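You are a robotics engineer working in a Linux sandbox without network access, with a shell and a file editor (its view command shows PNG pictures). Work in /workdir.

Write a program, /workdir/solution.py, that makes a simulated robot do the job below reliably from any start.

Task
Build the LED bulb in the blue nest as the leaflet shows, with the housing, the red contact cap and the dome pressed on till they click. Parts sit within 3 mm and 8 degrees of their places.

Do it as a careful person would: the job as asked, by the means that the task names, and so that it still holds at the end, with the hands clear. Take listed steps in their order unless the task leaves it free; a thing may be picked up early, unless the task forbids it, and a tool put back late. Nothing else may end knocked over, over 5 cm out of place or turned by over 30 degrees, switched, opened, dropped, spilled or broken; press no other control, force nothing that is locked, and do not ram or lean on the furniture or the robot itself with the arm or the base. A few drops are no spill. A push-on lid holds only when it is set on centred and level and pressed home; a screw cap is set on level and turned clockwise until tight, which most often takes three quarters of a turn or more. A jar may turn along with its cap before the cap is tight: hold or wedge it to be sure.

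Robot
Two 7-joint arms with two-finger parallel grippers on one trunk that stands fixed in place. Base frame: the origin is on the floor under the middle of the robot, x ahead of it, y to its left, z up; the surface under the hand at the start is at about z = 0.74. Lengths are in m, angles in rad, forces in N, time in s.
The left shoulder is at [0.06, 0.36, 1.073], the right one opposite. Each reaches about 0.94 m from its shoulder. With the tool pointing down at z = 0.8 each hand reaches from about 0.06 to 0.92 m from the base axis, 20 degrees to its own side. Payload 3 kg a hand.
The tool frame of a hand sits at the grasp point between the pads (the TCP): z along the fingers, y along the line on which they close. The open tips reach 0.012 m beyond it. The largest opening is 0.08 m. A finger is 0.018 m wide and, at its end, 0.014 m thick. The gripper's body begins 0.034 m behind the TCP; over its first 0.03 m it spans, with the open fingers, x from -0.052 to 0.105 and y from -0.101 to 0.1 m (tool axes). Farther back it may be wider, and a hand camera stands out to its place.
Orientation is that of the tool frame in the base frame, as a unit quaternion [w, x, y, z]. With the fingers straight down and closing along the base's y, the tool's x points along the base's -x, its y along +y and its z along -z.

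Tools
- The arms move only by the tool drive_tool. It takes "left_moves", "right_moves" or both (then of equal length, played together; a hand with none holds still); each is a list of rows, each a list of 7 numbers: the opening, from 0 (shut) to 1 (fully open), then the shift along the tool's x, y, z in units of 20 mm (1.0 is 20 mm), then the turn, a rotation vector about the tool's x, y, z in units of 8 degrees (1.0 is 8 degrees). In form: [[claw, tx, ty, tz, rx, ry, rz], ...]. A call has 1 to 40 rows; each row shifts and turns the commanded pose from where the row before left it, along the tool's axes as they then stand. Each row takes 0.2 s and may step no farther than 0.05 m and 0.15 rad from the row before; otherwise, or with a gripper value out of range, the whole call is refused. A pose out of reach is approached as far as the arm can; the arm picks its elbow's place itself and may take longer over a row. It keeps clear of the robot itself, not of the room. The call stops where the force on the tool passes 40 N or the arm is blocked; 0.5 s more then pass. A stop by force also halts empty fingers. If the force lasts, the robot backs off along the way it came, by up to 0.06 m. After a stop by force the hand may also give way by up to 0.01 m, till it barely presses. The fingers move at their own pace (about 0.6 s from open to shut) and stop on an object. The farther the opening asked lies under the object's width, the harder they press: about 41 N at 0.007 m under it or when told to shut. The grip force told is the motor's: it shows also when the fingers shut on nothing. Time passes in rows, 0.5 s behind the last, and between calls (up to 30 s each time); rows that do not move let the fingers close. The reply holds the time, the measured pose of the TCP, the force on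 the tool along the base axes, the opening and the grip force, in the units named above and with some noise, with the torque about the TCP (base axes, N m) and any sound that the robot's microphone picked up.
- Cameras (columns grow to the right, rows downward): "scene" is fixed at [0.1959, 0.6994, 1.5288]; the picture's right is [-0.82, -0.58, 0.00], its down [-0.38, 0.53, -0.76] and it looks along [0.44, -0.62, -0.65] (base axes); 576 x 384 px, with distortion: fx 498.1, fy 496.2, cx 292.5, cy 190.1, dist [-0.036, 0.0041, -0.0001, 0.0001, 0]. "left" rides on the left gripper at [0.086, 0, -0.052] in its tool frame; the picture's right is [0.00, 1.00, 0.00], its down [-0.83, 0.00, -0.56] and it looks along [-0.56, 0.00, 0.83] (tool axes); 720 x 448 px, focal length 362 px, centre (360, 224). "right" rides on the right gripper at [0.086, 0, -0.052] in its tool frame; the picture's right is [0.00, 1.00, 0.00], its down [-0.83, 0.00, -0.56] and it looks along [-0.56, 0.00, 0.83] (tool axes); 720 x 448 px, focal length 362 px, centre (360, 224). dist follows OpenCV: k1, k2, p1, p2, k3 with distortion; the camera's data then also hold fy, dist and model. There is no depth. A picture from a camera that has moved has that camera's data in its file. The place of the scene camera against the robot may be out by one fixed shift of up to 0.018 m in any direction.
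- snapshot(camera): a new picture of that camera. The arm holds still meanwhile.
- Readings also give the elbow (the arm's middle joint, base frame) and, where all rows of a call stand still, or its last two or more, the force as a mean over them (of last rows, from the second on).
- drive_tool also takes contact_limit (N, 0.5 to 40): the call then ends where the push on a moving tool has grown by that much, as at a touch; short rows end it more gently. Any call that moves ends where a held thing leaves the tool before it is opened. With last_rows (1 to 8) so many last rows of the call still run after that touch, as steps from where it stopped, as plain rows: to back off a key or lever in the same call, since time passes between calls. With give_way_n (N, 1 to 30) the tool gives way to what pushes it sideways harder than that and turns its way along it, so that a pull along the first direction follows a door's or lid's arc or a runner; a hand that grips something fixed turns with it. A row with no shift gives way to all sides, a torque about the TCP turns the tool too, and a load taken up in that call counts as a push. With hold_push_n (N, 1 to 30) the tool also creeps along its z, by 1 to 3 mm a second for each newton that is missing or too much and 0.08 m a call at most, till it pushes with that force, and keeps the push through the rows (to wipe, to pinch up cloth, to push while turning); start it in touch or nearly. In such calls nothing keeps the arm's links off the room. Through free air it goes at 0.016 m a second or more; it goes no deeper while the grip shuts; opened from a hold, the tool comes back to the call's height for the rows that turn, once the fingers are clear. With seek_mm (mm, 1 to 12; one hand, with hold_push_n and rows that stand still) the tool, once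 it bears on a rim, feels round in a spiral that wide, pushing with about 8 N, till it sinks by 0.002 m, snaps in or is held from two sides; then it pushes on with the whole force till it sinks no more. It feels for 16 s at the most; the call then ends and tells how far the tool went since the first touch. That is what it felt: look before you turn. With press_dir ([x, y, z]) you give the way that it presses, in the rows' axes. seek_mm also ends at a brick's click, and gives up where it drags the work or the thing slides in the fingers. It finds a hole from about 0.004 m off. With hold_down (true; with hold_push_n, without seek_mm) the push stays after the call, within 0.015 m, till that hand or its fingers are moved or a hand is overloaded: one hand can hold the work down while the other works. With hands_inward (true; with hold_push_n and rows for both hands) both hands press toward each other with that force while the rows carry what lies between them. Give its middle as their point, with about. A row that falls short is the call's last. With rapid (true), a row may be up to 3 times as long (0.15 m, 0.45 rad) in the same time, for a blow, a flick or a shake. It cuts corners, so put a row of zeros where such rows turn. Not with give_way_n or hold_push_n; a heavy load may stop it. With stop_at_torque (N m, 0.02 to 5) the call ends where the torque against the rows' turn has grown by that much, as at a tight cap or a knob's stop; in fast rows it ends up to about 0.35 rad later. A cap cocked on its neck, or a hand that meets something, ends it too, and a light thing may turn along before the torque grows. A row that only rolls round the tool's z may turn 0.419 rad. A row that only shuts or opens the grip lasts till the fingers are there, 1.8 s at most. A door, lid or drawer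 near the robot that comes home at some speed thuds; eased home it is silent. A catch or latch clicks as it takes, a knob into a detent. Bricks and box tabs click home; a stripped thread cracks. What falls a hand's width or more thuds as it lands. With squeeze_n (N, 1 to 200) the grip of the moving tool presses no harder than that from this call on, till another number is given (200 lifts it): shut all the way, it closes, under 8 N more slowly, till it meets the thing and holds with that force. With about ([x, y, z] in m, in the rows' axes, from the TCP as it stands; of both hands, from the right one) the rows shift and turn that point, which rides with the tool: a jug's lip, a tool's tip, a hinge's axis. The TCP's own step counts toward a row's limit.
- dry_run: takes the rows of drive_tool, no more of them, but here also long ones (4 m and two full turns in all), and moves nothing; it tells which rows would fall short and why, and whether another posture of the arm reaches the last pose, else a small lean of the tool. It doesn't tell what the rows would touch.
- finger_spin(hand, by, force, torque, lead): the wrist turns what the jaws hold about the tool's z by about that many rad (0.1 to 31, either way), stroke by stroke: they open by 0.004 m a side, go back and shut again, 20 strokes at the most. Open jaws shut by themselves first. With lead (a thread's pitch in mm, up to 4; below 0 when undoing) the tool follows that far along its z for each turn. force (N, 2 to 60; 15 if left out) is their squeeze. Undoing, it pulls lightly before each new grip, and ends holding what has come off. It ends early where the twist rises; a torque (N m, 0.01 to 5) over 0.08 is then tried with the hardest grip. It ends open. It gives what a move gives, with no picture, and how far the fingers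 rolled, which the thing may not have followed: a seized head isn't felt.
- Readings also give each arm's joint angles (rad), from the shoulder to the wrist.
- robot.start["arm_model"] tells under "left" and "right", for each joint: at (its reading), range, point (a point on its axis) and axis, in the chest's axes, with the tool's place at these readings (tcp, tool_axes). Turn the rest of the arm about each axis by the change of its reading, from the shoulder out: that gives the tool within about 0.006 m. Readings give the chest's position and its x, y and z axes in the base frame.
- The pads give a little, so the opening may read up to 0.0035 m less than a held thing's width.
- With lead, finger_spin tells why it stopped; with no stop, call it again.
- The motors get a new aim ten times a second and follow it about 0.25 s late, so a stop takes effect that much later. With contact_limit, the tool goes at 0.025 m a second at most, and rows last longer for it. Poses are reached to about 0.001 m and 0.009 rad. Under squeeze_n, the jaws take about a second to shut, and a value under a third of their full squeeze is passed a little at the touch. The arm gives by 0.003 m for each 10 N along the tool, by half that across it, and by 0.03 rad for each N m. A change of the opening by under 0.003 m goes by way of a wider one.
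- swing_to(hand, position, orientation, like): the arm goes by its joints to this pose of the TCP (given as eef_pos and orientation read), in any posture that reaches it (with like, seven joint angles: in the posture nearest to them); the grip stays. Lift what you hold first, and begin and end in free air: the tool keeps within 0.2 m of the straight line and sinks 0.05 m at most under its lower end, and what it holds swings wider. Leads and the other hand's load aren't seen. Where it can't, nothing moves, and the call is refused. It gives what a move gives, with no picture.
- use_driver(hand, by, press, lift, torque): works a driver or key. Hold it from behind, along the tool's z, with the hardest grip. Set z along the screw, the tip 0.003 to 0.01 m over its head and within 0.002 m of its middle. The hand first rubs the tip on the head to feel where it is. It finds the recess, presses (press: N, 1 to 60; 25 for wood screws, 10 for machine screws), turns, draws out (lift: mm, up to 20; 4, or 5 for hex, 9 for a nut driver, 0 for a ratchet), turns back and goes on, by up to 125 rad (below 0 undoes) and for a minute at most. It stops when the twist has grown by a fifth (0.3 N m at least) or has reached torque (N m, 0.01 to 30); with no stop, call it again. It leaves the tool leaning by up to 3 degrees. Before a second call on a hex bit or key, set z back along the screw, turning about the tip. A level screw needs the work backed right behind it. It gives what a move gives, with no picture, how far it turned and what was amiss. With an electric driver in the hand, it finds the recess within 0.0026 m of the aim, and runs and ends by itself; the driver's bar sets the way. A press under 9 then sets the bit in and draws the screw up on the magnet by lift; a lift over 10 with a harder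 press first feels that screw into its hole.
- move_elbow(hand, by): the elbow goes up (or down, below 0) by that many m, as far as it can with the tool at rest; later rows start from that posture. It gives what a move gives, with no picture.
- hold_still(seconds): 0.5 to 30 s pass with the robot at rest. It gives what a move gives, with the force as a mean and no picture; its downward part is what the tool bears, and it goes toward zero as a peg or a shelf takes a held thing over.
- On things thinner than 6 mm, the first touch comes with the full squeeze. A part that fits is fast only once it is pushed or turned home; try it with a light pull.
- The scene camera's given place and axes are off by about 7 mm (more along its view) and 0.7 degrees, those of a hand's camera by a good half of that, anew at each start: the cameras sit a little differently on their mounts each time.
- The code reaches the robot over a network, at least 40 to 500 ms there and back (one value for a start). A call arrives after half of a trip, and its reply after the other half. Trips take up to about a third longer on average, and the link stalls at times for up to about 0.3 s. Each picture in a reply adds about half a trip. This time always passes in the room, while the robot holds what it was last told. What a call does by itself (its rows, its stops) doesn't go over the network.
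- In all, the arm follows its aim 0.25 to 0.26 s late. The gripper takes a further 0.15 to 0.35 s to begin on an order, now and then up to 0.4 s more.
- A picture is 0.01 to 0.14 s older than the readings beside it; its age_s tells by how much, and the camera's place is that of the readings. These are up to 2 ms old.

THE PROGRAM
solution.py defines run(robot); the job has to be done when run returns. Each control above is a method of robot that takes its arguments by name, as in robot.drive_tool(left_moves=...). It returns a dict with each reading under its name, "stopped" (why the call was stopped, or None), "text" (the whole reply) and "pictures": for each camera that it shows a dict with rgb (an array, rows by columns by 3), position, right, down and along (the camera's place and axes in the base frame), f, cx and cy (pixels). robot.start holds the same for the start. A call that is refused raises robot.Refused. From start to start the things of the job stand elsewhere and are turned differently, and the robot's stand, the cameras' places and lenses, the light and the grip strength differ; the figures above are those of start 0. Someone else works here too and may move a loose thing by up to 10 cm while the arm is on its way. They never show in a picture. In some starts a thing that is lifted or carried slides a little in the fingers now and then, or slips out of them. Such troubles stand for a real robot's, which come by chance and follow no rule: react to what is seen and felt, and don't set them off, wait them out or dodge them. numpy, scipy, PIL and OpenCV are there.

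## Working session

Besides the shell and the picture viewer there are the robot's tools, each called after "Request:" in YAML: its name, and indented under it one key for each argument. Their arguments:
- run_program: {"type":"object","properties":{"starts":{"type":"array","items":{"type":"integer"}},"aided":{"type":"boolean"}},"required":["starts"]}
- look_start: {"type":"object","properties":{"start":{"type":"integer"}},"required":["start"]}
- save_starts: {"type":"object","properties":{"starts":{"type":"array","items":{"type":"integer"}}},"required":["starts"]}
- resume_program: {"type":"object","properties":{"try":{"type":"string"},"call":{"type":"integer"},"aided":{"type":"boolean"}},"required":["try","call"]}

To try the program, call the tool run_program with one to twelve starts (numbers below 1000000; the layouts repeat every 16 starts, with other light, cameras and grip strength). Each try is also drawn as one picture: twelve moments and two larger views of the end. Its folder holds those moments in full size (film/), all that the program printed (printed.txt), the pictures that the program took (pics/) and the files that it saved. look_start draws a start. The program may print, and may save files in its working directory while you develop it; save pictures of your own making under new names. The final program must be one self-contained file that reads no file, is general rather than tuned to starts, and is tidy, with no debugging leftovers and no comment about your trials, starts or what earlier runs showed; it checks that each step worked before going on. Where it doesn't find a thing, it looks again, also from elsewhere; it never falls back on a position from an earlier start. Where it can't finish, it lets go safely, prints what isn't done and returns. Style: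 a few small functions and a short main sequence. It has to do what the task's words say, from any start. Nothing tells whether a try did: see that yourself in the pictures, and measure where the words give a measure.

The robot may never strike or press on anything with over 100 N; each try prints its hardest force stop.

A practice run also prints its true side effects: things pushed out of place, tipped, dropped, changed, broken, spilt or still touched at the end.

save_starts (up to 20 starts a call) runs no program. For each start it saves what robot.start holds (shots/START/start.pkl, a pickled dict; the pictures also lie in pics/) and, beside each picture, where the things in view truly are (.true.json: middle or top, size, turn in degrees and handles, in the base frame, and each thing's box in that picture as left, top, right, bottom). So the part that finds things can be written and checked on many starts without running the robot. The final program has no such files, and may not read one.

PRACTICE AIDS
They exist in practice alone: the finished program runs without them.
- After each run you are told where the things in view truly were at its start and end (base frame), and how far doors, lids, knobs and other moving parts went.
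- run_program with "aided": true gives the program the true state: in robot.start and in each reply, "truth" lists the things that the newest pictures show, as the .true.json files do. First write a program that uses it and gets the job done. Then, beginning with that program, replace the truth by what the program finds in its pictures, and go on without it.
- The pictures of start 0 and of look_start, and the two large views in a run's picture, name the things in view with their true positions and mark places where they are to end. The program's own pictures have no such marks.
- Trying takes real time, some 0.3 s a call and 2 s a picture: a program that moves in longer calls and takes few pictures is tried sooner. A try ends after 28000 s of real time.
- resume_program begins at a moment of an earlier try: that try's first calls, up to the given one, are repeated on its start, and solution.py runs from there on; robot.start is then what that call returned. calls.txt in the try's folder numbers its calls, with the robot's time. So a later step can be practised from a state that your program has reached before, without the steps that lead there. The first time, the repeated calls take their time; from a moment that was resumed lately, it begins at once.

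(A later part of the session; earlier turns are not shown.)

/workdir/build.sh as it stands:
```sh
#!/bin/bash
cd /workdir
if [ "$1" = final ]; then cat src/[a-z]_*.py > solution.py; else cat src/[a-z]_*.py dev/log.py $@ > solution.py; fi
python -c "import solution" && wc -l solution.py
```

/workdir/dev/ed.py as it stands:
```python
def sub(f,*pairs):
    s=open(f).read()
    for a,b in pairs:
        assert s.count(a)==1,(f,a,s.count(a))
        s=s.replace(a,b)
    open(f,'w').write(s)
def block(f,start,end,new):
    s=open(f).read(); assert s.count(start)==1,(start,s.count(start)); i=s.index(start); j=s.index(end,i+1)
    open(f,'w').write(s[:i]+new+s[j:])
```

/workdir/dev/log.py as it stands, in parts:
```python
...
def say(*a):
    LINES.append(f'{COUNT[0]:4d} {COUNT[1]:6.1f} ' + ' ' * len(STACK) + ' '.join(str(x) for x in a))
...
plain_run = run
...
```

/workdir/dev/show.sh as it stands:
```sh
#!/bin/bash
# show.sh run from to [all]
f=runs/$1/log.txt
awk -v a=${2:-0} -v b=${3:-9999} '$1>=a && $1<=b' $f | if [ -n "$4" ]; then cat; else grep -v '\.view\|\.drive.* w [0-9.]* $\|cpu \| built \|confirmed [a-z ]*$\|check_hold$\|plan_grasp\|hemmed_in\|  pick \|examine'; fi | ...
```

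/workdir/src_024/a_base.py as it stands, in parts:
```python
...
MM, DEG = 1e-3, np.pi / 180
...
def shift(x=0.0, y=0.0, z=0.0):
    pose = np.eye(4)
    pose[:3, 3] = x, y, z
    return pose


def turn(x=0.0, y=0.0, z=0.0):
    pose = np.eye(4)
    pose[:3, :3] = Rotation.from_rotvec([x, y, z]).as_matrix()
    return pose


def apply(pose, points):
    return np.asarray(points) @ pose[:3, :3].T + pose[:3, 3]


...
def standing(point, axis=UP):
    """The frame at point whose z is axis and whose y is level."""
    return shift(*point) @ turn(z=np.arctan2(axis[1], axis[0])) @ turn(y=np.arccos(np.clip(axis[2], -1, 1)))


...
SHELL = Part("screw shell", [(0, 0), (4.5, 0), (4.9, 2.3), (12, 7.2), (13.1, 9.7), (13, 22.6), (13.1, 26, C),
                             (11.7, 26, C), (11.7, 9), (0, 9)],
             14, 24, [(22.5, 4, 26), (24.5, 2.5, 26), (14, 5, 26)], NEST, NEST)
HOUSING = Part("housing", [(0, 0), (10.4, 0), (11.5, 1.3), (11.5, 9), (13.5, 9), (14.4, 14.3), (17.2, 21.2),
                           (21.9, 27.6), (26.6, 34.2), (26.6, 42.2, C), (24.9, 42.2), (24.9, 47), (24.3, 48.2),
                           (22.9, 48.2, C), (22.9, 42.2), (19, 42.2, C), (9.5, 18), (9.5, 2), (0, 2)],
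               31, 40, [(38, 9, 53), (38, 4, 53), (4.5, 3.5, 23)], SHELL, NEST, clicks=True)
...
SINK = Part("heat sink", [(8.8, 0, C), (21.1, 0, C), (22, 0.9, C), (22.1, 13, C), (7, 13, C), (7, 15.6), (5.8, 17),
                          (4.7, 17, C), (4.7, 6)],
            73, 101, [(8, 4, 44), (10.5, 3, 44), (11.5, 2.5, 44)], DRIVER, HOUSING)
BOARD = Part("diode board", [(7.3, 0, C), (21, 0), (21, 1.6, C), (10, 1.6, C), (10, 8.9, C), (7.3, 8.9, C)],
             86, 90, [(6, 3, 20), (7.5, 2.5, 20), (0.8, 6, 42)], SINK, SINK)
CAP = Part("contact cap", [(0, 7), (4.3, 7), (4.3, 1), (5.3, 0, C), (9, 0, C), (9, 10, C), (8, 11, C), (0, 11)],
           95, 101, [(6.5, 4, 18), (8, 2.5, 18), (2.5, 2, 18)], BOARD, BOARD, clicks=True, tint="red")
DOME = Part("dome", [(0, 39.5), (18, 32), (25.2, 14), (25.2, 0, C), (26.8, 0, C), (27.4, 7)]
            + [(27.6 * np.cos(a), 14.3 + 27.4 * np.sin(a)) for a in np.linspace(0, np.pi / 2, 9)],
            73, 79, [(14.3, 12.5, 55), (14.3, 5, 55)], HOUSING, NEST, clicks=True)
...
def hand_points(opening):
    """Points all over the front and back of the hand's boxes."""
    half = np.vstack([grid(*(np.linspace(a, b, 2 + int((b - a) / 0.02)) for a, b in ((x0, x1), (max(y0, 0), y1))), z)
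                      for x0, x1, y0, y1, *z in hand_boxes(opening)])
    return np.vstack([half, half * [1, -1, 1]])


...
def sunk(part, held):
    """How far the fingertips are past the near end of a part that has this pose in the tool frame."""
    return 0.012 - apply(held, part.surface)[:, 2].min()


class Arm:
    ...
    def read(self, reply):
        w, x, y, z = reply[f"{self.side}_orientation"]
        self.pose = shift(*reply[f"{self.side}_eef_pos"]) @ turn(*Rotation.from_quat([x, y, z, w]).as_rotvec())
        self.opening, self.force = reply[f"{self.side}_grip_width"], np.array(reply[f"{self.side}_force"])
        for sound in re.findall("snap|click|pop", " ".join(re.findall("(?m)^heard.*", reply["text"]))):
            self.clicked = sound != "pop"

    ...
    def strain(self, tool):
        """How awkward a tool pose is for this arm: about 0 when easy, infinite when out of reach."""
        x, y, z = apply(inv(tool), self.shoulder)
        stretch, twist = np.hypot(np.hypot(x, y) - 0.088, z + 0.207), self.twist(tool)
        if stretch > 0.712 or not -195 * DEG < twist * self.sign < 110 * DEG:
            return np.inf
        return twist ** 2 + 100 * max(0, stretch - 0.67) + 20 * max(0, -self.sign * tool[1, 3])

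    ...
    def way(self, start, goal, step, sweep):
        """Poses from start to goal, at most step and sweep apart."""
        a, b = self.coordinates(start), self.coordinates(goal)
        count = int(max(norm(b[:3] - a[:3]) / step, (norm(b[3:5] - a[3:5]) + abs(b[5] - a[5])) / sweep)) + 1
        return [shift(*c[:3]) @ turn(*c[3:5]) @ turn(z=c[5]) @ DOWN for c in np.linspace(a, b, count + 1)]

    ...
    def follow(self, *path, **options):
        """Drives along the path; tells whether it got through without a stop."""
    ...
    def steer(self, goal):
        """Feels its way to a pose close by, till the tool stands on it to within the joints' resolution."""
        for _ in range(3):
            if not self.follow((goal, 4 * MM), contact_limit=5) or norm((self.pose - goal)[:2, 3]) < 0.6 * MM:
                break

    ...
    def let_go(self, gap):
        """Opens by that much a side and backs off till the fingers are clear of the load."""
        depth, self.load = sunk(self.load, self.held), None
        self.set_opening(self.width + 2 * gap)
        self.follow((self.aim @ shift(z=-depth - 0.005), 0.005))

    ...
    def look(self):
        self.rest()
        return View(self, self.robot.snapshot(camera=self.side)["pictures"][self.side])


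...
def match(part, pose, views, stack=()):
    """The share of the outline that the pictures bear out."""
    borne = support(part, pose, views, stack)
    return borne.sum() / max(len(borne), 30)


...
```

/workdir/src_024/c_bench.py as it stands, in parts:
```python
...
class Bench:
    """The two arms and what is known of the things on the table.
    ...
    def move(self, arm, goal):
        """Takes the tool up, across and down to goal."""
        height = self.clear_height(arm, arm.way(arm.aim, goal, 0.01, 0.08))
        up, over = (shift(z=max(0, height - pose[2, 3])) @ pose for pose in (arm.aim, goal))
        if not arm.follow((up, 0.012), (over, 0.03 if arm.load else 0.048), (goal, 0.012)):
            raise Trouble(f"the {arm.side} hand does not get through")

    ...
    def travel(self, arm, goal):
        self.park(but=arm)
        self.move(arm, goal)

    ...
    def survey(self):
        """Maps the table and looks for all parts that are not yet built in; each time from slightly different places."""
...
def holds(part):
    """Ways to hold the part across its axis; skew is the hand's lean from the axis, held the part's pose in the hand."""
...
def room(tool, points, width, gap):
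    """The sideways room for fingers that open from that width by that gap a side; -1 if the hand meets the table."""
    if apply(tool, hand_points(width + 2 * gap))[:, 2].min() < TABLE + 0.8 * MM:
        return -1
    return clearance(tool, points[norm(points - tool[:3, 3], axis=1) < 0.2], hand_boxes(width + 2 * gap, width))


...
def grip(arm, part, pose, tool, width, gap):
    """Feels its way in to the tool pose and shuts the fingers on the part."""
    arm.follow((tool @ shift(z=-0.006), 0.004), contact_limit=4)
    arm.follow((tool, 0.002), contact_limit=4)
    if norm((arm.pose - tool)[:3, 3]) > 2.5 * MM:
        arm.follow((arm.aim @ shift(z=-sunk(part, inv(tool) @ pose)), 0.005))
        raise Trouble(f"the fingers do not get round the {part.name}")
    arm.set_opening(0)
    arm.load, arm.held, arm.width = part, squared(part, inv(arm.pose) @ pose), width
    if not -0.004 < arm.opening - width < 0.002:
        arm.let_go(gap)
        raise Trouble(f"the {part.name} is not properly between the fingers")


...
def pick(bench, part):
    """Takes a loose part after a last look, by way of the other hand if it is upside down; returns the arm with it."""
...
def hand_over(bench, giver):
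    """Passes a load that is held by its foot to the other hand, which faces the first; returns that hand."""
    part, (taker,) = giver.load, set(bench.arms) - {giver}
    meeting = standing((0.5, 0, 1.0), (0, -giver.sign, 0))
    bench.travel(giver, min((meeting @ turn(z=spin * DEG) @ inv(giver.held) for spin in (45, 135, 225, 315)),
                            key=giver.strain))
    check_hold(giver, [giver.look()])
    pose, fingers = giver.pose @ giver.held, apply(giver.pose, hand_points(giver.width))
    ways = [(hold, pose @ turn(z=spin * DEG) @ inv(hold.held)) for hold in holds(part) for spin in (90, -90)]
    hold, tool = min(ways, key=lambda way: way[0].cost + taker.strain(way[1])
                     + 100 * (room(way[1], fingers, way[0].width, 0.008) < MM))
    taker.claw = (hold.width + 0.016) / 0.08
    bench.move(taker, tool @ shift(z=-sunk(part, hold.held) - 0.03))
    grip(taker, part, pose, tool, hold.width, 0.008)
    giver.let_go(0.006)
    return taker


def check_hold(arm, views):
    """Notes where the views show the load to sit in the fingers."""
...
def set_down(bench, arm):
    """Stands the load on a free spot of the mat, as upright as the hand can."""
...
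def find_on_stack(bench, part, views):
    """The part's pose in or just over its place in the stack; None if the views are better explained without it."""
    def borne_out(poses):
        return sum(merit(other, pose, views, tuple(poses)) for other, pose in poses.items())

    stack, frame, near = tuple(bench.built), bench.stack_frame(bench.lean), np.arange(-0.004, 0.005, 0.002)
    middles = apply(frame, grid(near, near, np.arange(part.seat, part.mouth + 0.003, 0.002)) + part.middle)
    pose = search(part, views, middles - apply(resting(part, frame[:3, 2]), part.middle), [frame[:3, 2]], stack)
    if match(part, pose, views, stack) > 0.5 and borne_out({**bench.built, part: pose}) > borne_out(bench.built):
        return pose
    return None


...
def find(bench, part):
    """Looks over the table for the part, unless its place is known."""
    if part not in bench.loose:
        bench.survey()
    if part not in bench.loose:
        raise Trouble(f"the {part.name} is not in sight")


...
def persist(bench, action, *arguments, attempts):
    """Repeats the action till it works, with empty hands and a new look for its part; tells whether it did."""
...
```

View /workdir/tmp/a.png

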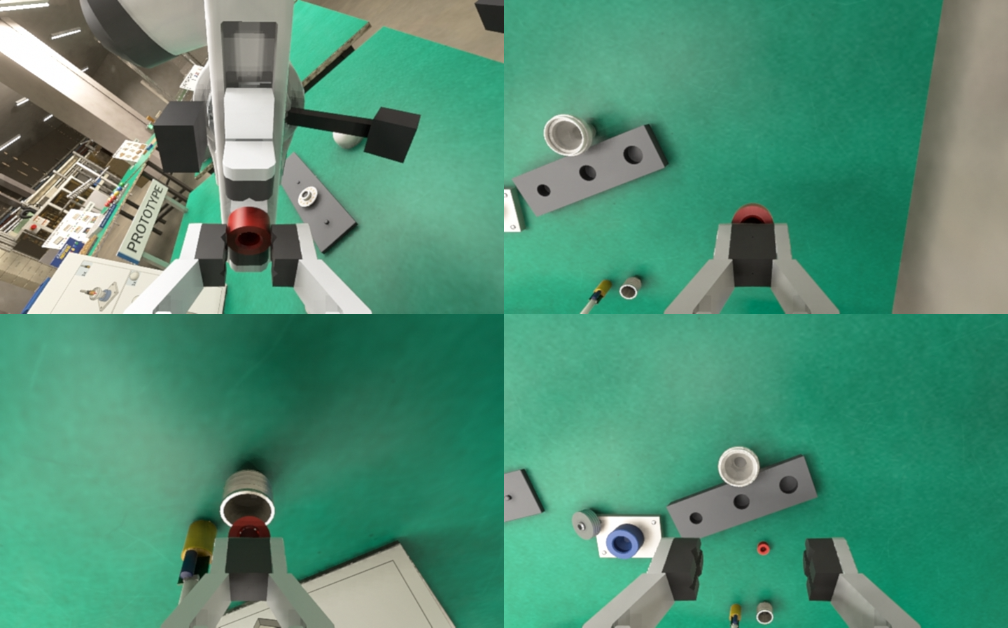

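```bash
cd /workdir && python - <<'EOF'
exec(open('dev/ed.py').read())
sub('src/a_base.py',
("""            if not self.follow((goal, 4 * MM), contact_limit=5) or norm((self.pose - goal)[:2, 3]) < 0.6 * MM:""",
 """            if not self.follow((goal, 3 * MM), contact_limit=4) or norm((self.pose - goal)[:2, 3]) < 0.6 * MM:"""))
sub('src/c_bench.py',
("""    arm.follow((tool, 0.002), contact_limit=4)
""","""    arm.steer(tool)
"""),
("""                     + 100 * (room(way[1], fingers, way[0].width, 0.008) < MM))
""","""                     + 100 * (room(way[1], fingers, way[0].width, 0.008) < MM))
    while room(tool @ shift(z=MM), fingers, hold.width, 0.008) < MM:
        tool = tool @ shift(z=-0.3 * MM)
"""),
("""    if match(part, pose, views, stack) > 0.5 and borne_out({**bench.built, part: pose}) > borne_out(bench.built):
        return pose
    return None
""","""    gain = borne_out({**bench.built, part: pose}) - borne_out(bench.built)
    too_low = (inv(frame) @ pose)[2, 3] < part.seat - 3 * MM
    return pose if match(part, pose, views, stack) > 0.5 and gain > 20 and not too_low else None
"""))
EOF
cat > dev/e9.py <<'EOF'
def invert(bench, part):
    plain = part.holds
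    if part is CAP: part.holds = np.array([(8.5, 2, 18), (2.5, 2, 18)]) * MM
    try: giver = pick(bench, part)
    finally: part.holds = plain
    (taker,) = set(bench.arms) - {giver}
    meeting = standing((0.5, 0, 1.0), (0, giver.sign, 0))
    bench.travel(giver, min((meeting @ turn(z=spin * DEG) @ inv(giver.held) for spin in (45, 135, 225, 315)), key=giver.strain))
    check_hold(giver, [giver.look()])
    pose, fingers = giver.pose @ giver.held, apply(giver.pose, hand_points(giver.width))
    ways = [(hold, pose @ turn(z=spin * DEG) @ inv(hold.held)) for hold in holds(part) if abs(hold.skew - np.pi) < .01 for spin in (90, -90)]
    hold, tool = min(ways, key=lambda way: (way[0].cost if part not in (SHELL, CAP) else -way[0].cost) + taker.strain(way[1]))
    while room(tool @ shift(z=MM), fingers, hold.width, 0.008) < MM:
        tool = tool @ shift(z=-0.3 * MM)
    taker.claw = (hold.width + 0.016) / 0.08
    bench.move(taker, tool @ shift(z=-sunk(part, hold.held) - 0.03))
    grip(taker, part, pose, tool, hold.width, 0.008)
    giver.let_go(0.006)
    check_hold(taker, [taker.look()])
    set_down(bench, taker)
def upright(bench, part):
    find(bench, part); arm = pick(bench, part); check_hold(arm, [arm.look()]); set_down(bench, arm)
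def dev_run(robot):
    bench = Bench(robot); bench.survey()
    for i in range(2):
        persist(bench, find, CAP, attempts=1); persist(bench, invert, CAP, attempts=1); say('DROP inverted the cap')
        if not i: persist(bench, upright, CAP, attempts=1)
    persist(bench, Bench.park, attempts=2)
    robot.start = robot.hold_still(seconds=2)
    plain_run(robot)
EOF
./build.sh dev/e9.py
```

```text
1420 solution.py
```

Request:
run_program:
  starts: [228,234,235,237]
  aided: true

```text
start 228: the program ran to its end; ended at 776 s after 421 calls; force stops 0; side effects: none; picture: runs/026_start228/film.png
truly, at the start (base frame, m): screw shell middle [0.586, 0.237, 0.753], turned -90.0 degrees; driver middle [0.624, 0.349, 0.774], turned -110.0 degrees; heat sink middle [0.615, -0.211, 0.748], turned -32.0 degrees; diode board middle [0.745, -0.137, 0.759], turned -90.0 degrees; lamp housing middle [0.855, 0.105, 0.764], turned -90.0 degrees; contact cap middle [0.668, 0.087, 0.745], turned -66.0 degrees; opal dome middle [0.768, -0.412, 0.761], turned 74.0 degrees; drilled parts holder middle [0.74, 0.26, 0.749], turned -90.0 degrees; pegged parts holder middle [0.745, -0.167, 0.75], turned -90.0 degrees
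truly, at the end (base frame, m): screw shell middle [0.74, 0.05, 0.767], turned -99.0 degrees; heat sink middle [0.74, 0.05, 0.822], turned -16.0 degrees; diode board middle [0.739, 0.05, 0.831], turned -73.0 degrees; lamp housing middle [0.74, 0.05, 0.795], turned -99.0 degrees; contact cap middle [0.739, 0.05, 0.841], turned -23.0 degrees; opal dome middle [0.74, 0.05, 0.834], turned 105.0 degrees; drilled parts holder middle [0.74, 0.26, 0.749], turned -90.0 degrees
The bulb is built.

start 234: the program ran to its end; ended at 880 s after 432 calls; force stops 1, the hardest at 40 N; side effects: none; picture: runs/026_start234/film.png
truly, at the start (base frame, m): screw shell middle [0.77, 0.161, 0.753], turned -46.0 degrees; driver middle [0.777, 0.113, 0.774], turned 56.0 degrees; heat sink middle [0.616, -0.109, 0.755], turned -142.0 degrees; diode board middle [0.594, -0.288, 0.759], turned -76.0 degrees; lamp housing middle [0.519, 0.122, 0.764], turned -10.0 degrees; contact cap middle [0.734, -0.282, 0.745], turned 27.0 degrees; drilled parts holder middle [0.577, 0.124, 0.749], turned -69.0 degrees; pegged parts holder middle [0.601, -0.317, 0.75], turned -76.0 degrees
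truly, at the end (base frame, m): screw shell middle [0.64, -0.05, 0.767], turned -36.0 degrees; heat sink middle [0.639, -0.05, 0.822], turned 174.0 degrees; diode board middle [0.64, -0.05, 0.831], turned -63.0 degrees; lamp housing middle [0.64, -0.05, 0.795], turned -16.0 degrees; contact cap middle [0.64, -0.05, 0.841], turned -114.0 degrees; opal dome middle [0.64, -0.05, 0.834], turned 110.0 degrees; pegged parts holder middle [0.601, -0.317, 0.75], turned -76.0 degrees; drilled parts holder middle [0.577, 0.124, 0.749], turned -69.0 degrees
Setback: the left hand does not get through.
The bulb is built.

start 235: the program ran to its end; ended at 859 s after 433 calls; force stops 0; side effects: none; picture: runs/026_start235/film.png
truly, at the start (base frame, m): screw shell middle [0.634, 0.064, 0.753], turned 147.0 degrees; driver middle [0.521, -0.163, 0.774], turned 70.0 degrees; heat sink middle [0.534, -0.29, 0.748], turned 64.0 degrees; diode board middle [0.659, -0.208, 0.759], turned -80.0 degrees; lamp housing middle [0.713, 0.055, 0.764], turned -121.0 degrees; contact cap middle [0.704, -0.054, 0.745], turned -125.0 degrees; opal dome middle [0.645, -0.433, 0.761], turned 172.0 degrees; pegged parts holder middle [0.665, -0.238, 0.75], turned -80.0 degrees; drilled parts holder middle [0.64, 0.21, 0.749], turned -90.0 degrees
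truly, at the end (base frame, m): screw shell middle [0.64, 0.0, 0.767], turned 143.0 degrees; heat sink middle [0.64, 0.0, 0.822], turned 79.0 degrees; diode board middle [0.639, 0.0, 0.831], turned -65.0 degrees; lamp housing middle [0.64, 0.0, 0.795], turned -124.0 degrees; contact cap middle [0.64, 0.0, 0.841], turned 22.0 degrees; opal dome middle [0.64, 0.0, 0.834], turned -157.0 degrees; pegged parts holder middle [0.665, -0.238, 0.75], turned -80.0 degrees; drilled parts holder middle [0.64, 0.21, 0.749], turned -90.0 degrees
Setback: the contact cap has slipped out of the fingers.
The bulb is built.

start 237: the program ran to its end; ended at 835 s after 409 calls; force stops 0; side effects: none; picture: runs/026_start237/film.png
truly, at the start (base frame, m): screw shell middle [0.723, 0.368, 0.753], turned -169.0 degrees; driver middle [0.75, 0.234, 0.774], turned 11.0 degrees; heat sink middle [0.706, 0.059, 0.748], turned 127.0 degrees; diode board middle [0.64, -0.11, 0.759], turned -90.0 degrees; lamp housing middle [0.533, 0.173, 0.764], turned 142.0 degrees; contact cap middle [0.623, -0.344, 0.745], turned 20.0 degrees; opal dome middle [0.437, -0.23, 0.761], turned -104.0 degrees; pegged parts holder middle [0.64, -0.14, 0.75], turned -90.0 degrees; drilled parts holder middle [0.64, 0.31, 0.749], turned -90.0 degrees; leaflet middle [0.917, 0.046, 0.873], turned -77.0 degrees
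truly, at the end (base frame, m): screw shell middle [0.64, 0.1, 0.767], turned 166.0 degrees; heat sink middle [0.64, 0.1, 0.822], turned 88.0 degrees; diode board middle [0.641, 0.099, 0.831], turned -82.0 degrees; lamp housing middle [0.64, 0.1, 0.795], turned 132.0 degrees; contact cap middle [0.64, 0.099, 0.841], turned -113.0 degrees; drilled parts holder middle [0.64, 0.31, 0.749], turned -90.0 degrees
Setback: the contact cap is not where it was seen.
The bulb is built.
```

```bash
cd /workdir; python dev/sum.py 026 | cut -c1-900; grep -n -B14 -A6 'passed its limit' runs/026_start234/log.txt | sed -E 's/ +/ /g' | cut -c1-250;  grep -n -B16 -A2 'TROUBLE' runs/026_start235/log.txt | sed -E 's/ +/ /g' | cut -c1-200
```

```text
026_start228 | snaps 3 | 75 slide contact cap 1.1 -11.5 | 75 set_down | 82 DROP inverted the cap | 89 cost 59.0 right yaw 40 skew -180 roll -1 gap 8 tips 4.5 direct False | 96 hand_over | 108 set_down | 142 slide contact cap -0.9 -11.6 | 142 set_down | 149 DROP inverted the cap | 356 cost 59.0 right yaw 42 skew -180 roll -0 gap 8 tips 4.5 direct False | 363 hand_over
026_start234 | snaps 3 | 81 slide contact cap 1.3 -8.0 | 81 set_down | 88 DROP inverted the cap | 97 cost 59.0 right yaw 41 skew -180 roll -0 gap 8 tips 4.5 direct False | 104 hand_over | 107 slide contact cap -0.8 -2.5 | 108 stopped in row 10 (left hand): the force on the tool passed its limit  | 108 ! left hand does not get through | 108 set_down | 122 cost 57.1 right yaw 26 skew -180 roll -0 gap 8 tips 4.5 direct False | 130 hand_over | 153 slide contact cap 1.4 -11.9 | 153 set_down | 160 DROP inverted the cap | 366 cost 59.1 right yaw 34 skew 180 roll -1 gap 8 tips 4.5 direct False | 374 hand_over
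026_start235 | snaps 3 | 77 slide contact cap 0.5 -10.0 | 77 set_down | 84 DROP inverted the cap | 93 cost 59.0 right yaw 36 skew -180 roll 0 gap 8 tips 4.5 direct False | 99 hand_over | 100 stopped in row 7 (right hand): the held thing left the tool; the comma | 100 ! contact cap out | 135 cost 57.2 right yaw 20 skew 180 roll 1 gap 8 tips 4.5 direct False | 141 hand_over | 165 slide contact cap 0.5 -12.3 | 165 set_down | 172 DROP inverted the cap | 369 cost 59.1 right yaw 30 skew -180 roll -0 gap 8 tips 4.5 direct False | 375 hand_over
026_start237 | snaps 3 | 63 contact cap match [-0.3] | 63 ERR conta contact cap 50.1 11.8 0.8 | 63 ! contact cap is not where it was seen | 63 DROP inverted the cap | 104 set_down | 134 slide contact cap 0.0 -11.6 | 134 set_down | 141 DROP inverted the cap | 342 cost 59.0 right yaw 28 skew -180 roll 0 gap 8 tips 4.5 direct False | 350 hand_over
101- 96 207.6 plan_grasp contact cap
102- 97 207.6 cost 59.0 right yaw 41 skew -180 roll -0 gap 8 tips 4.5 direct False
103- 98 216.2 .drive r 7 [495.2 -1.6 788.5] F [-0.1 0.6 -0.1] w 33.9 
104- 100 217.4 .view 22
105- 100 217.4 contact cap at [495.2 -0.8 746.1] tilt 178.3 ERR [ -4.8 3.2 -254.9] true tilt 88 age 19 match [0.93]
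106- 101 220.2 .drive r 7 {'contact_limit': 4} [494. 0.2 765. ] F [ 0.5 -0.1 0.2] w 33.9 
107- 102 221.5 .drive r 3 {'contact_limit': 4} [495.7 -1.4 758.8] F [-0.3 0.3 0.4] w 33.9 
108- 103 222.5 .drive r 1 {'contact_limit': 4} [495.3 -0.7 759. ] F [ 0.6 -0.3 -0.3] w 33.9 
109- 104 224.0 .drive r 1 [495.8 -0.6 758.1] F [ 0.4 -0.6 -0.1] w 16.5 
110- 104 224.0 hand_over
111- 105 229.6 .drive r 24 [ 501.4 -7.2 1001.7] F [-0.1 -0.5 0.1] w 16.5 
112- 107 230.8 .view 23
113- 107 230.8 check_hold
114- 107 230.8 held [-0.3 0. 6.8] axis [0.3 0. ] contact cap at [ 501.7 5.1 1001.8] tilt 90.1 ERR [0.7 0.1 0.8] true tilt 90 age 0
115: 108 234.7 .drive l 16 [ 487.5 85. 1025.1] F [-0.2 0.8 1.1] w 33.3 stopped in row 10 (left hand): the force on the tool passed its limit at 40 N (the readings are from after the stop) (hand on the other arm); the commanded pose is now the measure
116- 108 234.7 TROUBLE the left hand does not get through
117- 108 234.7 set_down
118- 109 237.4 .drive l 10 [ 470. 440.2 1047.7] F [-0.2 0.8 0. ] w 33.3 
119- 110 238.5 .move_ l 0 {'hand': 'left', 'by': 0.1} [ 470.2 440. 1047.8] F [ 0.6 -0.3 0.6] w 33.3 [0.14, -0.44, -0.37, 2.59, -0.02, 0.87, -0.98]
120- 112 244.6 .drive r 25 [494.9 -1.7 771.3] F [ 0.3 -0.3 0. ] w 16.5 
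121- 113 248.6 .drive r 15 {'contact_limit': 3} [496.6 -0.5 757.4] F [-0.7 -0.1 1.2] w 16.5 stopped in row 15 (right hand): TOUCH
91- 86 187.9 .move_ l 0 {'hand': 'left', 'by': 0.1} [ 470.1 439.7 1048.9] F [-0.4 0.4 0.3] w 33.8 [-0.15, -0.42, -0.09, 2.59, 0.16, 0.88, -1.12]
92- 87 191.3 .drive r 13 [486.7 -3.4 828.4] F [-0.7 -0.5 0.4] w 29.8 
93- 89 192.5 .view 20
94- 90 196.3 .drive r 13 [491.2 -6.7 825.7] F [-0.1 -0.2 0. ] w 29.8 
95- 92 197.5 .view 21
96- 92 197.5 contact cap at [491.2 -3.7 746.1] tilt 178.8 ERR [0.2 0.3 1.1] true tilt 180 age 0 match [0.94, 0.89]
97- 92 197.5 plan_grasp contact cap
98- 93 197.5 cost 59.0 right yaw 36 skew -180 roll 0 gap 8 tips 4.5 direct False
99- 94 206.2 .drive r 8 [491.1 -5. 789. ] F [ 0.7 -0.1 0.2] w 34.0 
100- 96 207.4 .view 22
101- 96 207.4 contact cap at [490.9 -3.8 746.1] tilt 178.8 ERR [-0.1 0.2 1.1] true tilt 180 age 0 match [0.96]
102- 97 209.8 .drive r 6 {'contact_limit': 4} [490.6 -4.1 764.5] F [ 1. -0.3 0.1] w 34.0 
103- 98 211.0 .drive r 2 {'contact_limit': 4} [491.1 -4.4 757.9] F [0.9 0.1 0. ] w 34.0 
104- 99 212.3 .drive r 1 [491. -4.1 758. ] F [ 0.2 0.8 -0.1] w 17.0 
105- 99 212.3 hand_over
106- 100 214.4 .drive r 30 [489.7 -3.9 824. ] F [-0.3 -0.1 0.6] w 0.1 stopped in row 7 (right hand): the held thing left the tool; the commanded pose is now the measured one
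107: 100 214.4 TROUBLE the contact cap has slipped out of the fingers
108- 100 214.4 survey
109- 101 218.0 .drive r 13 [ 470. -441. 1049.3] F [-0.4 0.5 -1. ] w 0.1 
```

```bash
cd /workdir && python - <<'EOF'
exec(open('dev/ed.py').read())
block('src/c_bench.py','def hand_over(','def check_hold(','''def hand_over(bench, giver):
    """Passes a load that is held by its foot to the other hand, which faces the first; returns that hand."""
    part, (taker,) = giver.load, set(bench.arms) - {giver}
    meeting = standing((0.5, 0, 1.0), (0, -giver.sign, 0))
    bench.travel(giver, min((meeting @ turn(z=spin * DEG) @ inv(giver.held) for spin in (45, 135, 225, 315)),
                            key=giver.strain))
    check_hold(giver, [giver.look()])
    pose, fingers = giver.pose @ giver.held, apply(giver.pose, hand_points(giver.width))
    hold = next(hold for hold in holds(part) if hold.skew == 0)
    tool = min((pose @ turn(z=spin * DEG) @ inv(hold.held) for spin in (90, -90)), key=taker.strain)
    while room(tool @ shift(z=MM), fingers, hold.width, 0.008) < MM:
        tool = tool @ shift(z=-0.3 * MM)
    taker.claw = (hold.width + 0.016) / 0.08
    bench.move(taker, tool @ shift(z=-0.15))
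    try:
        taker.follow((tool @ shift(z=-sunk(part, hold.held) - 0.02), 0.015))
        grip(taker, part, pose, tool, hold.width, 0.008)
        giver.let_go(0.006)
    finally:
        free = giver if taker.load else taker
        free.follow((free.aim @ shift(z=-0.1), 0.015))
    return taker


''')
EOF
sed -n '/^def hand_over/,/^def set_down/p' src/c_bench.py | tail -22 | head -8; cat dev/e2.py | tail -14
```

```text
        free = giver if taker.load else taker
        free.follow((free.aim @ shift(z=-0.1), 0.015))
    return taker


def check_hold(arm, views):
    """Notes where the views show the load to sit in the fingers."""
    part = arm.load
    taker.look()
    grip(taker, part, pose, tool, hold.width, 0.008)
    giver.let_go(0.006)
    check_hold(taker, [taker.look()])
    set_down(bench, taker)
def dev_run(robot):
    bench = Bench(robot); bench.survey()
    for part in (SINK, BOARD, DOME, HOUSING, SHELL):
        persist(bench, invert, part, attempts=1)
    bench.loose = {}
    persist(bench, Bench.survey, attempts=1)
    for part in STEPS:
        if not persist(bench, build_in, part, attempts=3): break
    persist(bench, Bench.park, attempts=3)
```

```bash
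cd /workdir && python - <<'EOF'
s=open('dev/e9.py').read()
s=s.replace("""    bench.move(taker, tool @ shift(z=-sunk(part, hold.held) - 0.03))
""","""    bench.move(taker, tool @ shift(z=-0.15)); taker.follow((tool @ shift(z=-sunk(part, hold.held) - 0.02), 0.015))
""").replace("""    giver.let_go(0.006)
""","""    giver.let_go(0.006); giver.follow((giver.aim @ shift(z=-0.1), 0.015))
""")
s=s[:s.index('def upright')]+'''def dev_run(robot):
    rng = np.random.default_rng(int(robot.start['pictures']['left']['rgb'].astype(np.int64).sum()))
    bench = Bench(robot); bench.survey()
    for part in [CAP] + [(SHELL, HOUSING, SINK, BOARD, DOME)[i] for i in rng.permutation(5)[:2]]:
        persist(bench, find, part, attempts=1); persist(bench, invert, part, attempts=1); say('DROP inverted the', part.name)
    persist(bench, Bench.park, attempts=2)
    robot.start = robot.hold_still(seconds=2)
    plain_run(robot)
'''
open('dev/e9.py','w').write(s)
EOF
./build.sh dev/e9.py
```

```text
1422 solution.py
```

Request:
run_program:
  starts: [230,231,232,233,236,238]
  aided: true

```text
start 230: the program ran to its end; ended at 825 s after 417 calls; force stops 0; side effects: none; picture: runs/027_start230/film.png
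truly, at the start (base frame, m): screw shell middle [0.531, 0.074, 0.753], turned -161.0 degrees; driver middle [0.734, -0.215, 0.774], turned -102.0 degrees; heat sink middle [0.751, 0.013, 0.748], turned -91.0 degrees; diode board middle [0.535, -0.258, 0.759], turned -81.0 degrees; lamp housing middle [0.531, -0.089, 0.764], turned -93.0 degrees; contact cap middle [0.734, -0.107, 0.745], turned 138.0 degrees; opal dome middle [0.715, -0.335, 0.761], turned 147.0 degrees; drilled parts holder middle [0.64, 0.16, 0.749], turned -90.0 degrees; pegged parts holder middle [0.54, -0.287, 0.75], turned -81.0 degrees
truly, at the end (base frame, m): screw shell middle [0.64, -0.05, 0.767], turned -166.0 degrees; lamp housing middle [0.64, -0.05, 0.795], turned 76.0 degrees; opal dome middle [0.64, -0.05, 0.834], turned -11.0 degrees; pegged parts holder middle [0.54, -0.287, 0.75], turned -81.0 degrees; drilled parts holder middle [0.64, 0.16, 0.749], turned -90.0 degrees
Setback: the contact cap is not where it was seen.
The bulb is built.

start 231: the program ran to its end; ended at 1012 s after 507 calls; force stops 0; side effects: none; picture: runs/027_start231/film.png
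truly, at the start (base frame, m): screw shell middle [0.569, 0.186, 0.753], turned 19.0 degrees; driver middle [0.763, 0.068, 0.774], turned 112.0 degrees; heat sink middle [0.65, -0.476, 0.748], turned 177.0 degrees; diode board middle [0.618, -0.254, 0.759], turned -88.0 degrees; lamp housing middle [0.778, -0.092, 0.764], turned 22.0 degrees; contact cap middle [0.618, -0.102, 0.745], turned -107.0 degrees; opal dome middle [0.752, -0.314, 0.761], turned 135.0 degrees; pegged parts holder middle [0.619, -0.284, 0.75], turned -88.0 degrees; drilled parts holder middle [0.69, 0.16, 0.749], turned -90.0 degrees
truly, at the end (base frame, m): screw shell middle [0.69, -0.05, 0.767], turned 180.0 degrees; heat sink middle [0.689, -0.05, 0.822], turned -143.0 degrees; diode board middle [0.689, -0.05, 0.831], turned 107.0 degrees; lamp housing middle [0.69, -0.05, 0.795], turned 58.0 degrees; contact cap middle [0.689, -0.05, 0.841], turned -106.0 degrees; opal dome middle [0.69, -0.05, 0.834], turned 161.0 degrees; pegged parts holder middle [0.619, -0.284, 0.75], turned -88.0 degrees
Setback: the housing is not where it was seen.
The bulb is built.

start 232: the program ran to its end; ended at 943 s after 455 calls; force stops 0; side effects: none; picture: runs/027_start232/film.png
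truly, at the start (base frame, m): screw shell middle [0.566, -0.072, 0.753], turned -59.0 degrees; driver middle [0.658, 0.029, 0.774], turned -126.0 degrees; heat sink middle [0.626, -0.481, 0.748], turned 99.0 degrees; diode board middle [0.637, -0.236, 0.759], turned -88.0 degrees; lamp housing middle [0.552, 0.202, 0.764], turned 108.0 degrees; contact cap middle [0.714, 0.029, 0.745], turned 105.0 degrees; opal dome middle [0.516, -0.212, 0.761], turned 10.0 degrees; drilled parts holder middle [0.64, 0.16, 0.749], turned -90.0 degrees; pegged parts holder middle [0.638, -0.266, 0.75], turned -88.0 degrees
truly, at the end (base frame, m): screw shell middle [0.64, -0.05, 0.767], turned -62.0 degrees; lamp housing middle [0.64, -0.05, 0.795], turned -90.0 degrees; opal dome middle [0.64, -0.05, 0.834], turned -162.0 degrees; pegged parts holder middle [0.638, -0.266, 0.75], turned -88.0 degrees; drilled parts holder middle [0.64, 0.16, 0.749], turned -90.0 degrees
The bulb is built.

start 233: the program ran to its end; ended at 915 s after 458 calls; force stops 0; side effects: none; picture: runs/027_start233/film.png
truly, at the start (base frame, m): screw shell middle [0.644, 0.295, 0.753], turned -2.0 degrees; driver middle [0.492, 0.032, 0.774], turned -7.0 degrees; heat sink middle [0.46, -0.15, 0.748], turned 113.0 degrees; diode board middle [0.614, -0.229, 0.759], turned -83.0 degrees; lamp housing middle [0.74, 0.193, 0.764], turned 28.0 degrees; contact cap middle [0.517, -0.022, 0.745], turned -125.0 degrees; opal dome middle [0.52, -0.363, 0.761], turned 114.0 degrees; drilled parts holder middle [0.59, 0.16, 0.749], turned -90.0 degrees; pegged parts holder middle [0.618, -0.259, 0.75], turned -83.0 degrees; leaflet middle [0.83, -0.125, 0.873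], turned -104.0 degrees
truly, at the end (base frame, m): screw shell middle [0.59, -0.05, 0.767], turned -51.0 degrees; heat sink middle [0.59, -0.05, 0.822], turned 112.0 degrees; diode board middle [0.59, -0.049, 0.831], turned -69.0 degrees; lamp housing middle [0.59, -0.05, 0.795], turned -25.0 degrees; contact cap middle [0.59, -0.049, 0.841], turned -105.0 degrees; opal dome middle [0.59, -0.05, 0.834], turned 144.0 degrees; pegged parts holder middle [0.618, -0.259, 0.75], turned -83.0 degrees; drilled parts holder middle [0.59, 0.16, 0.749], turned -90.0 degrees
The bulb is built.

start 236: the program ran to its end; ended at 909 s after 478 calls; force stops 0; side effects: none; picture: runs/027_start236/film.png
truly, at the start (base frame, m): screw shell middle [0.661, -0.116, 0.753], turned -13.0 degrees; driver middle [0.626, -0.068, 0.774], turned -53.0 degrees; heat sink middle [0.847, -0.023, 0.748], turned 66.0 degrees; diode board middle [0.802, -0.293, 0.759], turned -72.0 degrees; lamp housing middle [0.597, 0.23, 0.764], turned -158.0 degrees; contact cap middle [0.745, -0.004, 0.755], turned -62.0 degrees; opal dome middle [0.631, -0.179, 0.761], turned 92.0 degrees; drilled parts holder middle [0.74, 0.16, 0.749], turned -90.0 degrees
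truly, at the end (base frame, m): screw shell middle [0.74, -0.05, 0.767], turned 25.0 degrees; lamp housing middle [0.74, -0.05, 0.795], turned -172.0 degrees; opal dome middle [0.74, -0.05, 0.834], turned -66.0 degrees
The bulb is built.

start 238: the program ran to its end; ended at 845 s after 410 calls; force stops 0; side effects: none; picture: runs/027_start238/film.png
truly, at the start (base frame, m): screw shell middle [0.697, 0.209, 0.753], turned 24.0 degrees; driver middle [0.656, 0.105, 0.774], turned -43.0 degrees; heat sink middle [0.686, -0.069, 0.748], turned 6.0 degrees; diode board middle [0.506, -0.265, 0.759], turned -82.0 degrees; lamp housing middle [0.494, 0.18, 0.764], turned -121.0 degrees; contact cap middle [0.628, -0.408, 0.745], turned -105.0 degrees; opal dome middle [0.473, -0.168, 0.767], turned 34.0 degrees; pegged parts holder middle [0.51, -0.295, 0.75], turned -82.0 degrees; drilled parts holder middle [0.59, 0.11, 0.749], turned -90.0 degrees; leaflet middle [0.888, -0.05, 0.873], turned -89.0 degrees; small parts crate middle [0.92, 0.38, 0.785], turned -96.0 degrees
truly, at the end (base frame, m): screw shell middle [0.59, -0.1, 0.767], turned -14.0 degrees; driver middle [0.59, -0.099, 0.807], turned -54.0 degrees; heat sink middle [0.589, -0.099, 0.822], turned -29.0 degrees; diode board middle [0.59, -0.1, 0.831], turned -71.0 degrees; lamp housing middle [0.59, -0.1, 0.795], turned -170.0 degrees; contact cap middle [0.475, 0.036, 0.745], turned 121.0 degrees; opal dome middle [0.424, -0.085, 0.761], turned 143.0 degrees; drilled parts holder middle [0.59, 0.11, 0.749], turned -90.0 degrees; pegged parts holder middle [0.51, -0.295, 0.75], turned -82.0 degrees; leaflet middle [0.888, -0.05, 0.873], turned -89.0 degrees
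Setback: the left hand does not get through.
Setback: the left hand does not get through.
Setback: the left hand does not get through.
Setback: the left hand does not get through.
Setback: the left hand does not get through.
Setback: the left hand does not get through.
Setback: the left hand does not get through.
Setback: the left hand does not get through.
Setback: the left hand does not get through.
Setback: the left hand does not get through.
Setback: the left hand does not get through.
Setback: the left hand does not get through.
Setback: the contact cap has slipped out of the fingers.
Not done: contact cap, dome not built in.
```

```bash
cd /workdir; python dev/sum.py 027 | sed -E 's/\| [0-9]+ (slide|set_down|DROP)[^|]*//g' | cut -c1-700; n=$(grep -m1 'TROUBLE the left' runs/027_start238/log.txt | awk '{print $1}'); dev/show.sh 027_start238 $((n-14)) $((n+40)) all | grep -v 'cpu\|\.view' | cut -c1-170 | head -70
```

```text
027_start230 | snaps 3 | 63 contact cap match [-0.3] | 63 ERR conta contact cap -22.9 -58.2 0.8 | 63 ! contact cap is not where it was seen | 198 ERR held  screw shell 2.7 -1.8 -1.1 | 221 cost 59.0 left yaw -38 skew 180 roll 0 gap 8 tips 8.0 direct False | 228 hand_over | 377 cost 55.0 left yaw -35 skew 180 roll 0 gap 8 tips 26.8 direct False | 383 hand_over
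027_start231 | snaps 3 | 219 cost 59.0 right yaw 28 skew -180 roll 0 gap 8 tips 19.0 direct False | 227 hand_over | 263 housing match [0.0, 0.09] | 263 ! housing is not where it was seen | 308 cost 16.3 right yaw 81 skew 50 roll -13 gap 8 tips 32.2 | 398 cost 59.0 left yaw -24 skew -180 roll 0 gap 8 tips 6.8 direct False | 406 hand_over | 441 cost 59.0 right yaw 35 skew 180 roll 0 gap 8 tips 4.5 direct False | 447 hand_over
027_start232 | snaps 3 | 243 cost 59.0 right yaw 32 skew -180 roll 0 gap 8 tips 8.0 direct False | 249 hand_over | 367 cost 55.0 left yaw -37 skew -180 roll 0 gap 8 tips 10.5 direct False | 374 hand_over | 413 cost 55.0 left yaw -35 skew -180 roll 0 gap 8 tips 26.8 direct False | 421 hand_over
027_start233 | snaps 3 | 215 cost 59.0 left yaw -19 skew 180 roll 0 gap 8 tips 19.0 direct False | 223 hand_over | 262 cost 59.0 left yaw -38 skew -180 roll 0 gap 8 tips 8.0 direct False | 268 hand_over | 390 cost 59.1 right yaw 43 skew 180 roll -1 gap 8 tips 4.5 direct False | 397 hand_over
027_start236 | snaps 3 | 211 YES | 217 cost 20.7 right yaw 165 skew 30 roll 0 gap 8 tips 7.9 | 265 cost 59.0 left yaw -25 skew 180 roll -0 gap 8 tips 8.0 direct False | 273 hand_over | 392 cost 59.1 right yaw 34 skew 180 roll -1 gap 8 tips 4.5 direct False | 400 hand_over | 431 lean 2.5/3 | 438 cost 55.0 left yaw -34 skew -180 roll -0 gap 8 tips 26.8 direct False | 446 hand_over
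027_start238 | snaps 1 | 245 cost 59.0 left yaw -31 skew -180 roll -0 gap 8 tips 8.0 direct False | 252 hand_over | 375 cost 59.0 left yaw -45 skew 180 roll 0 gap 8 tips 4.5 direct False | 382 hand_over | 394 stopped in row 7 (left hand): the arm was blocked (forearm on somethin | 395 stopped in row 3 (left hand): the arm was blocked (forearm on somethin | 395 ! left hand does not get through | 396 stopped in row 3 (left hand): the arm was blocked; the commanded pose  | 396 ! left hand does not get through | 397 stopped in row 3 (left hand): the arm was blocked (forearm on somethin | 397 ! left hand does not get through | 398 stopped in row 3 (left hand): the arm was blocked; the commanded p
381 . l 1 {4} [469.1 0.6 759.] F [-0.5 -0.6 -0.5] w 34.2 
382 . l 1 [468.9 0.5 758.9] F [-0.1 0.3 -0.8] w 16.7 
382 hand_over
383 . l 23 [500.1 6.9 999.7] F [0.6 -0.8 -0.5] w 16.7 
385 check_hold
385 held [-0.6 0. 8.] axis [1.2 0.] contact cap at [500.4 -6.7 999.9] tilt 90.9 ERR [0.4 -0.7 0.9] tt 91 age 0
386 . r 24 [495.2 -170.9 997.] F [0.9 0.6 0.5] w 33.3 
387 . r 9 [498. -47.9 1000.2] F [-0.3 0.7 1.] w 33.3 
388 . r 6 {4} [499.6 -25.4 1000.7] F [0.4 -0.5 0.9] w 33.3 
389 . r 3 {4} [500.1 -20.2 999.1] F [-0.2 0.1 0.4] w 33.3 
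390 . r 1 {4} [500.1 -19.5 999.8] F [-0.1 0.2 0.] w 33.3 
391 . r 1 [500. -19.6 999.6] F [-0.7 -0.5 0.2] w 16.7 
392 . l 1 [500.1 6.9 999.7] F [0.7 0.6 0.7] w 29.8 
393 . l 2 [500.1 15.9 999.7] F [0.2 0. 0.9] w 29.8 
394 . l 7 [499.5 84.2 1000.] F [0.2 0.1 1.1] w 29.8 stopped in row 7 the arm was blocked (forearm on something outside); the commanded pose is now the measured one
394 held [0.1 0. 18.4] axis [-0.4 0.] contact cap at [500.2 -6.7 999.8] tilt 91.0 ERR [0.2 -0.7 0.8] tt 91 age 9
394 insert
395 . l 13 [499.2 84.3 1000.2] F [0.3 -0.1 -0.4] w 29.8 stopped in row 3 the arm was blocked (forearm on something outside); the commanded pose is now the measured one
395 TROUBLE the left hand does not get through
395 set_down
396 . l 13 [497.1 83.8 1000.6] F [-0.6 0.8 -0.5] w 29.8 stopped in row 3 the arm was blocked; the commanded pose is now the measured one
396 TROUBLE the left hand does not get through
396 set_down
397 . l 13 [496.9 83.8 1001.] F [0. 0.9 -0.2] w 29.8 stopped in row 3 the arm was blocked (forearm on something outside); the commanded pose is now the measured one
397 TROUBLE the left hand does not get through
397 set_down
398 . l 13 [496.8 83.5 1001.2] F [0.5 -0.2 0.] w 29.8 stopped in row 3 the arm was blocked; the commanded pose is now the measured one
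398 TROUBLE the left hand does not get through
398 set_down
399 . l 13 [493.3 76.2 1004.8] F [-0.2 -0.2 0.4] w 29.8 stopped in row 3 the arm was blocked; the commanded pose is now the measured one
399 TROUBLE the left hand does not get through
399 set_down
400 . l 13 [491. 94.6 1009.2] F [1. -0.9 -0.1] w 29.8 stopped in row 4 the arm was blocked; the commanded pose is now the measured one
400 TROUBLE the left hand does not get through
400 set_down
401 . l 12 [491.2 94.5 1009.] F [-0.2 -0.1 0.2] w 29.8 stopped in row 3 the arm was blocked; the commanded pose is now the measured one
401 TROUBLE the left hand does not get through
401 set_down
402 . l 12 [489.9 94.1 1009.2] F [0. -0.5 0.3] w 29.8 stopped in row 3 the arm was blocked; the commanded pose is now the measured one
402 TROUBLE the left hand does not get through
402 set_down
403 . l 12 [487.7 98. 1010.9] F [0.1 -0.2 -0.8] w 29.8 stopped in row 3 the arm was blocked; the commanded pose is now the measured one
403 TROUBLE the left hand does not get through
403 set_down
404 . l 12 [487.6 97.8 1011.4] F [0.6 -0.2 -0.2] w 29.8 stopped in row 3 the arm was blocked; the commanded pose is now the measured one
404 TROUBLE the left hand does not get through
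404 set_down
405 . l 12 [485.9 102.6 1013.4] F [-0.2 -0.6 -0.2] w 29.8 stopped in row 3 the arm was blocked; the commanded pose is now the measured one
405 TROUBLE the left hand does not get through
405 set_down
406 . l 12 [485.6 102.5 1013.5] F [-0.1 0.8 0.4] w 29.8 stopped in row 3 the arm was blocked; the commanded pose is now the measured one
406 TROUBLE the left hand does not get through
406 set_down
407 . l 12 [471.2 439.8 1049.9] F [0. -1.2 -1.1] w 29.8 
408 .move_ l 0 {'hand': 'left', 'by': 0.1} [471.2 439.4 1049.8] F [-0.4 0.5 0.3] w 29.8 [-2.82, 0.48, 2.59, 2.58, -0.13, 0.89, -0.89]
410 . r 33 [469.1 23.2 881.9] F [0.8 0. 0.] w 0.1 stopped in row 25 the held thing left the tool; the commanded pose is now the measured one heard: thud
410 TROUBLE the contact cap has slipped out of the fingers
```

```bash
cd /workdir && ls runs/027_start238 runs/027_start238/film; sed -n '383,410p' runs/027_start238/calls.txt | awk '{printf "%s:%s ", $1,$2}'; grep -h 'move_ l' runs/027_start238/log.txt | sed -E 's/^ *([0-9]+).* w [0-9.]+/\1/' | tr '\n' ' '
```

```text
runs/027_start238:
calls.txt
film
film.png
log.txt
pics
printed.txt
solution.py
states.pkl
views.pkl

runs/027_start238/film:
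00_0s.png
01_23s.png
02_49s.png
03_92s.png
04_153s.png
05_198s.png
06_256s.png
07_324s.png
08_402s.png
09_561s.png
10_692s.png
11_845s.png
383:796.6 384:797.9 385:798.1 386:804.2 387:806.7 388:808.6 389:810.0 390:810.9 391:812.2 392:813.6 393:814.7 394:816.7 395:817.8 396:819.1 397:820.3 398:821.5 399:823.7 400:825.8 401:827.0 402:828.2 403:829.5 404:830.7 405:832.0 406:834.0 407:837.2 408:838.6 409:838.9 410:844.5 16  [0.06, -0.43, -0.3, 2.58, 0.03, 0.87, -1.02] 56  [0.06, -0.44, -0.29, 2.58, 0.04, 0.88, -1.02] 117  [-0.05, -0.42, -0.19, 2.58, 0.09, 0.89, -1.07] 159  [0.18, -0.48, -0.41, 2.6, -0.06, 0.88, -0.94] 174  [0.06, -0.44, -0.3, 2.59, 0.03, 0.88, -1.02] 266  [-0.11, -0.42, -0.13, 2.58, 0.12, 0.89, -1.08] 313  [-0.02, -0.43, -0.22, 2.59, 0.07, 0.88, -1.04] 408  [-2.82, 0.48, 2.59, 2.58, -0.13, 0.89, -0.89] 
```

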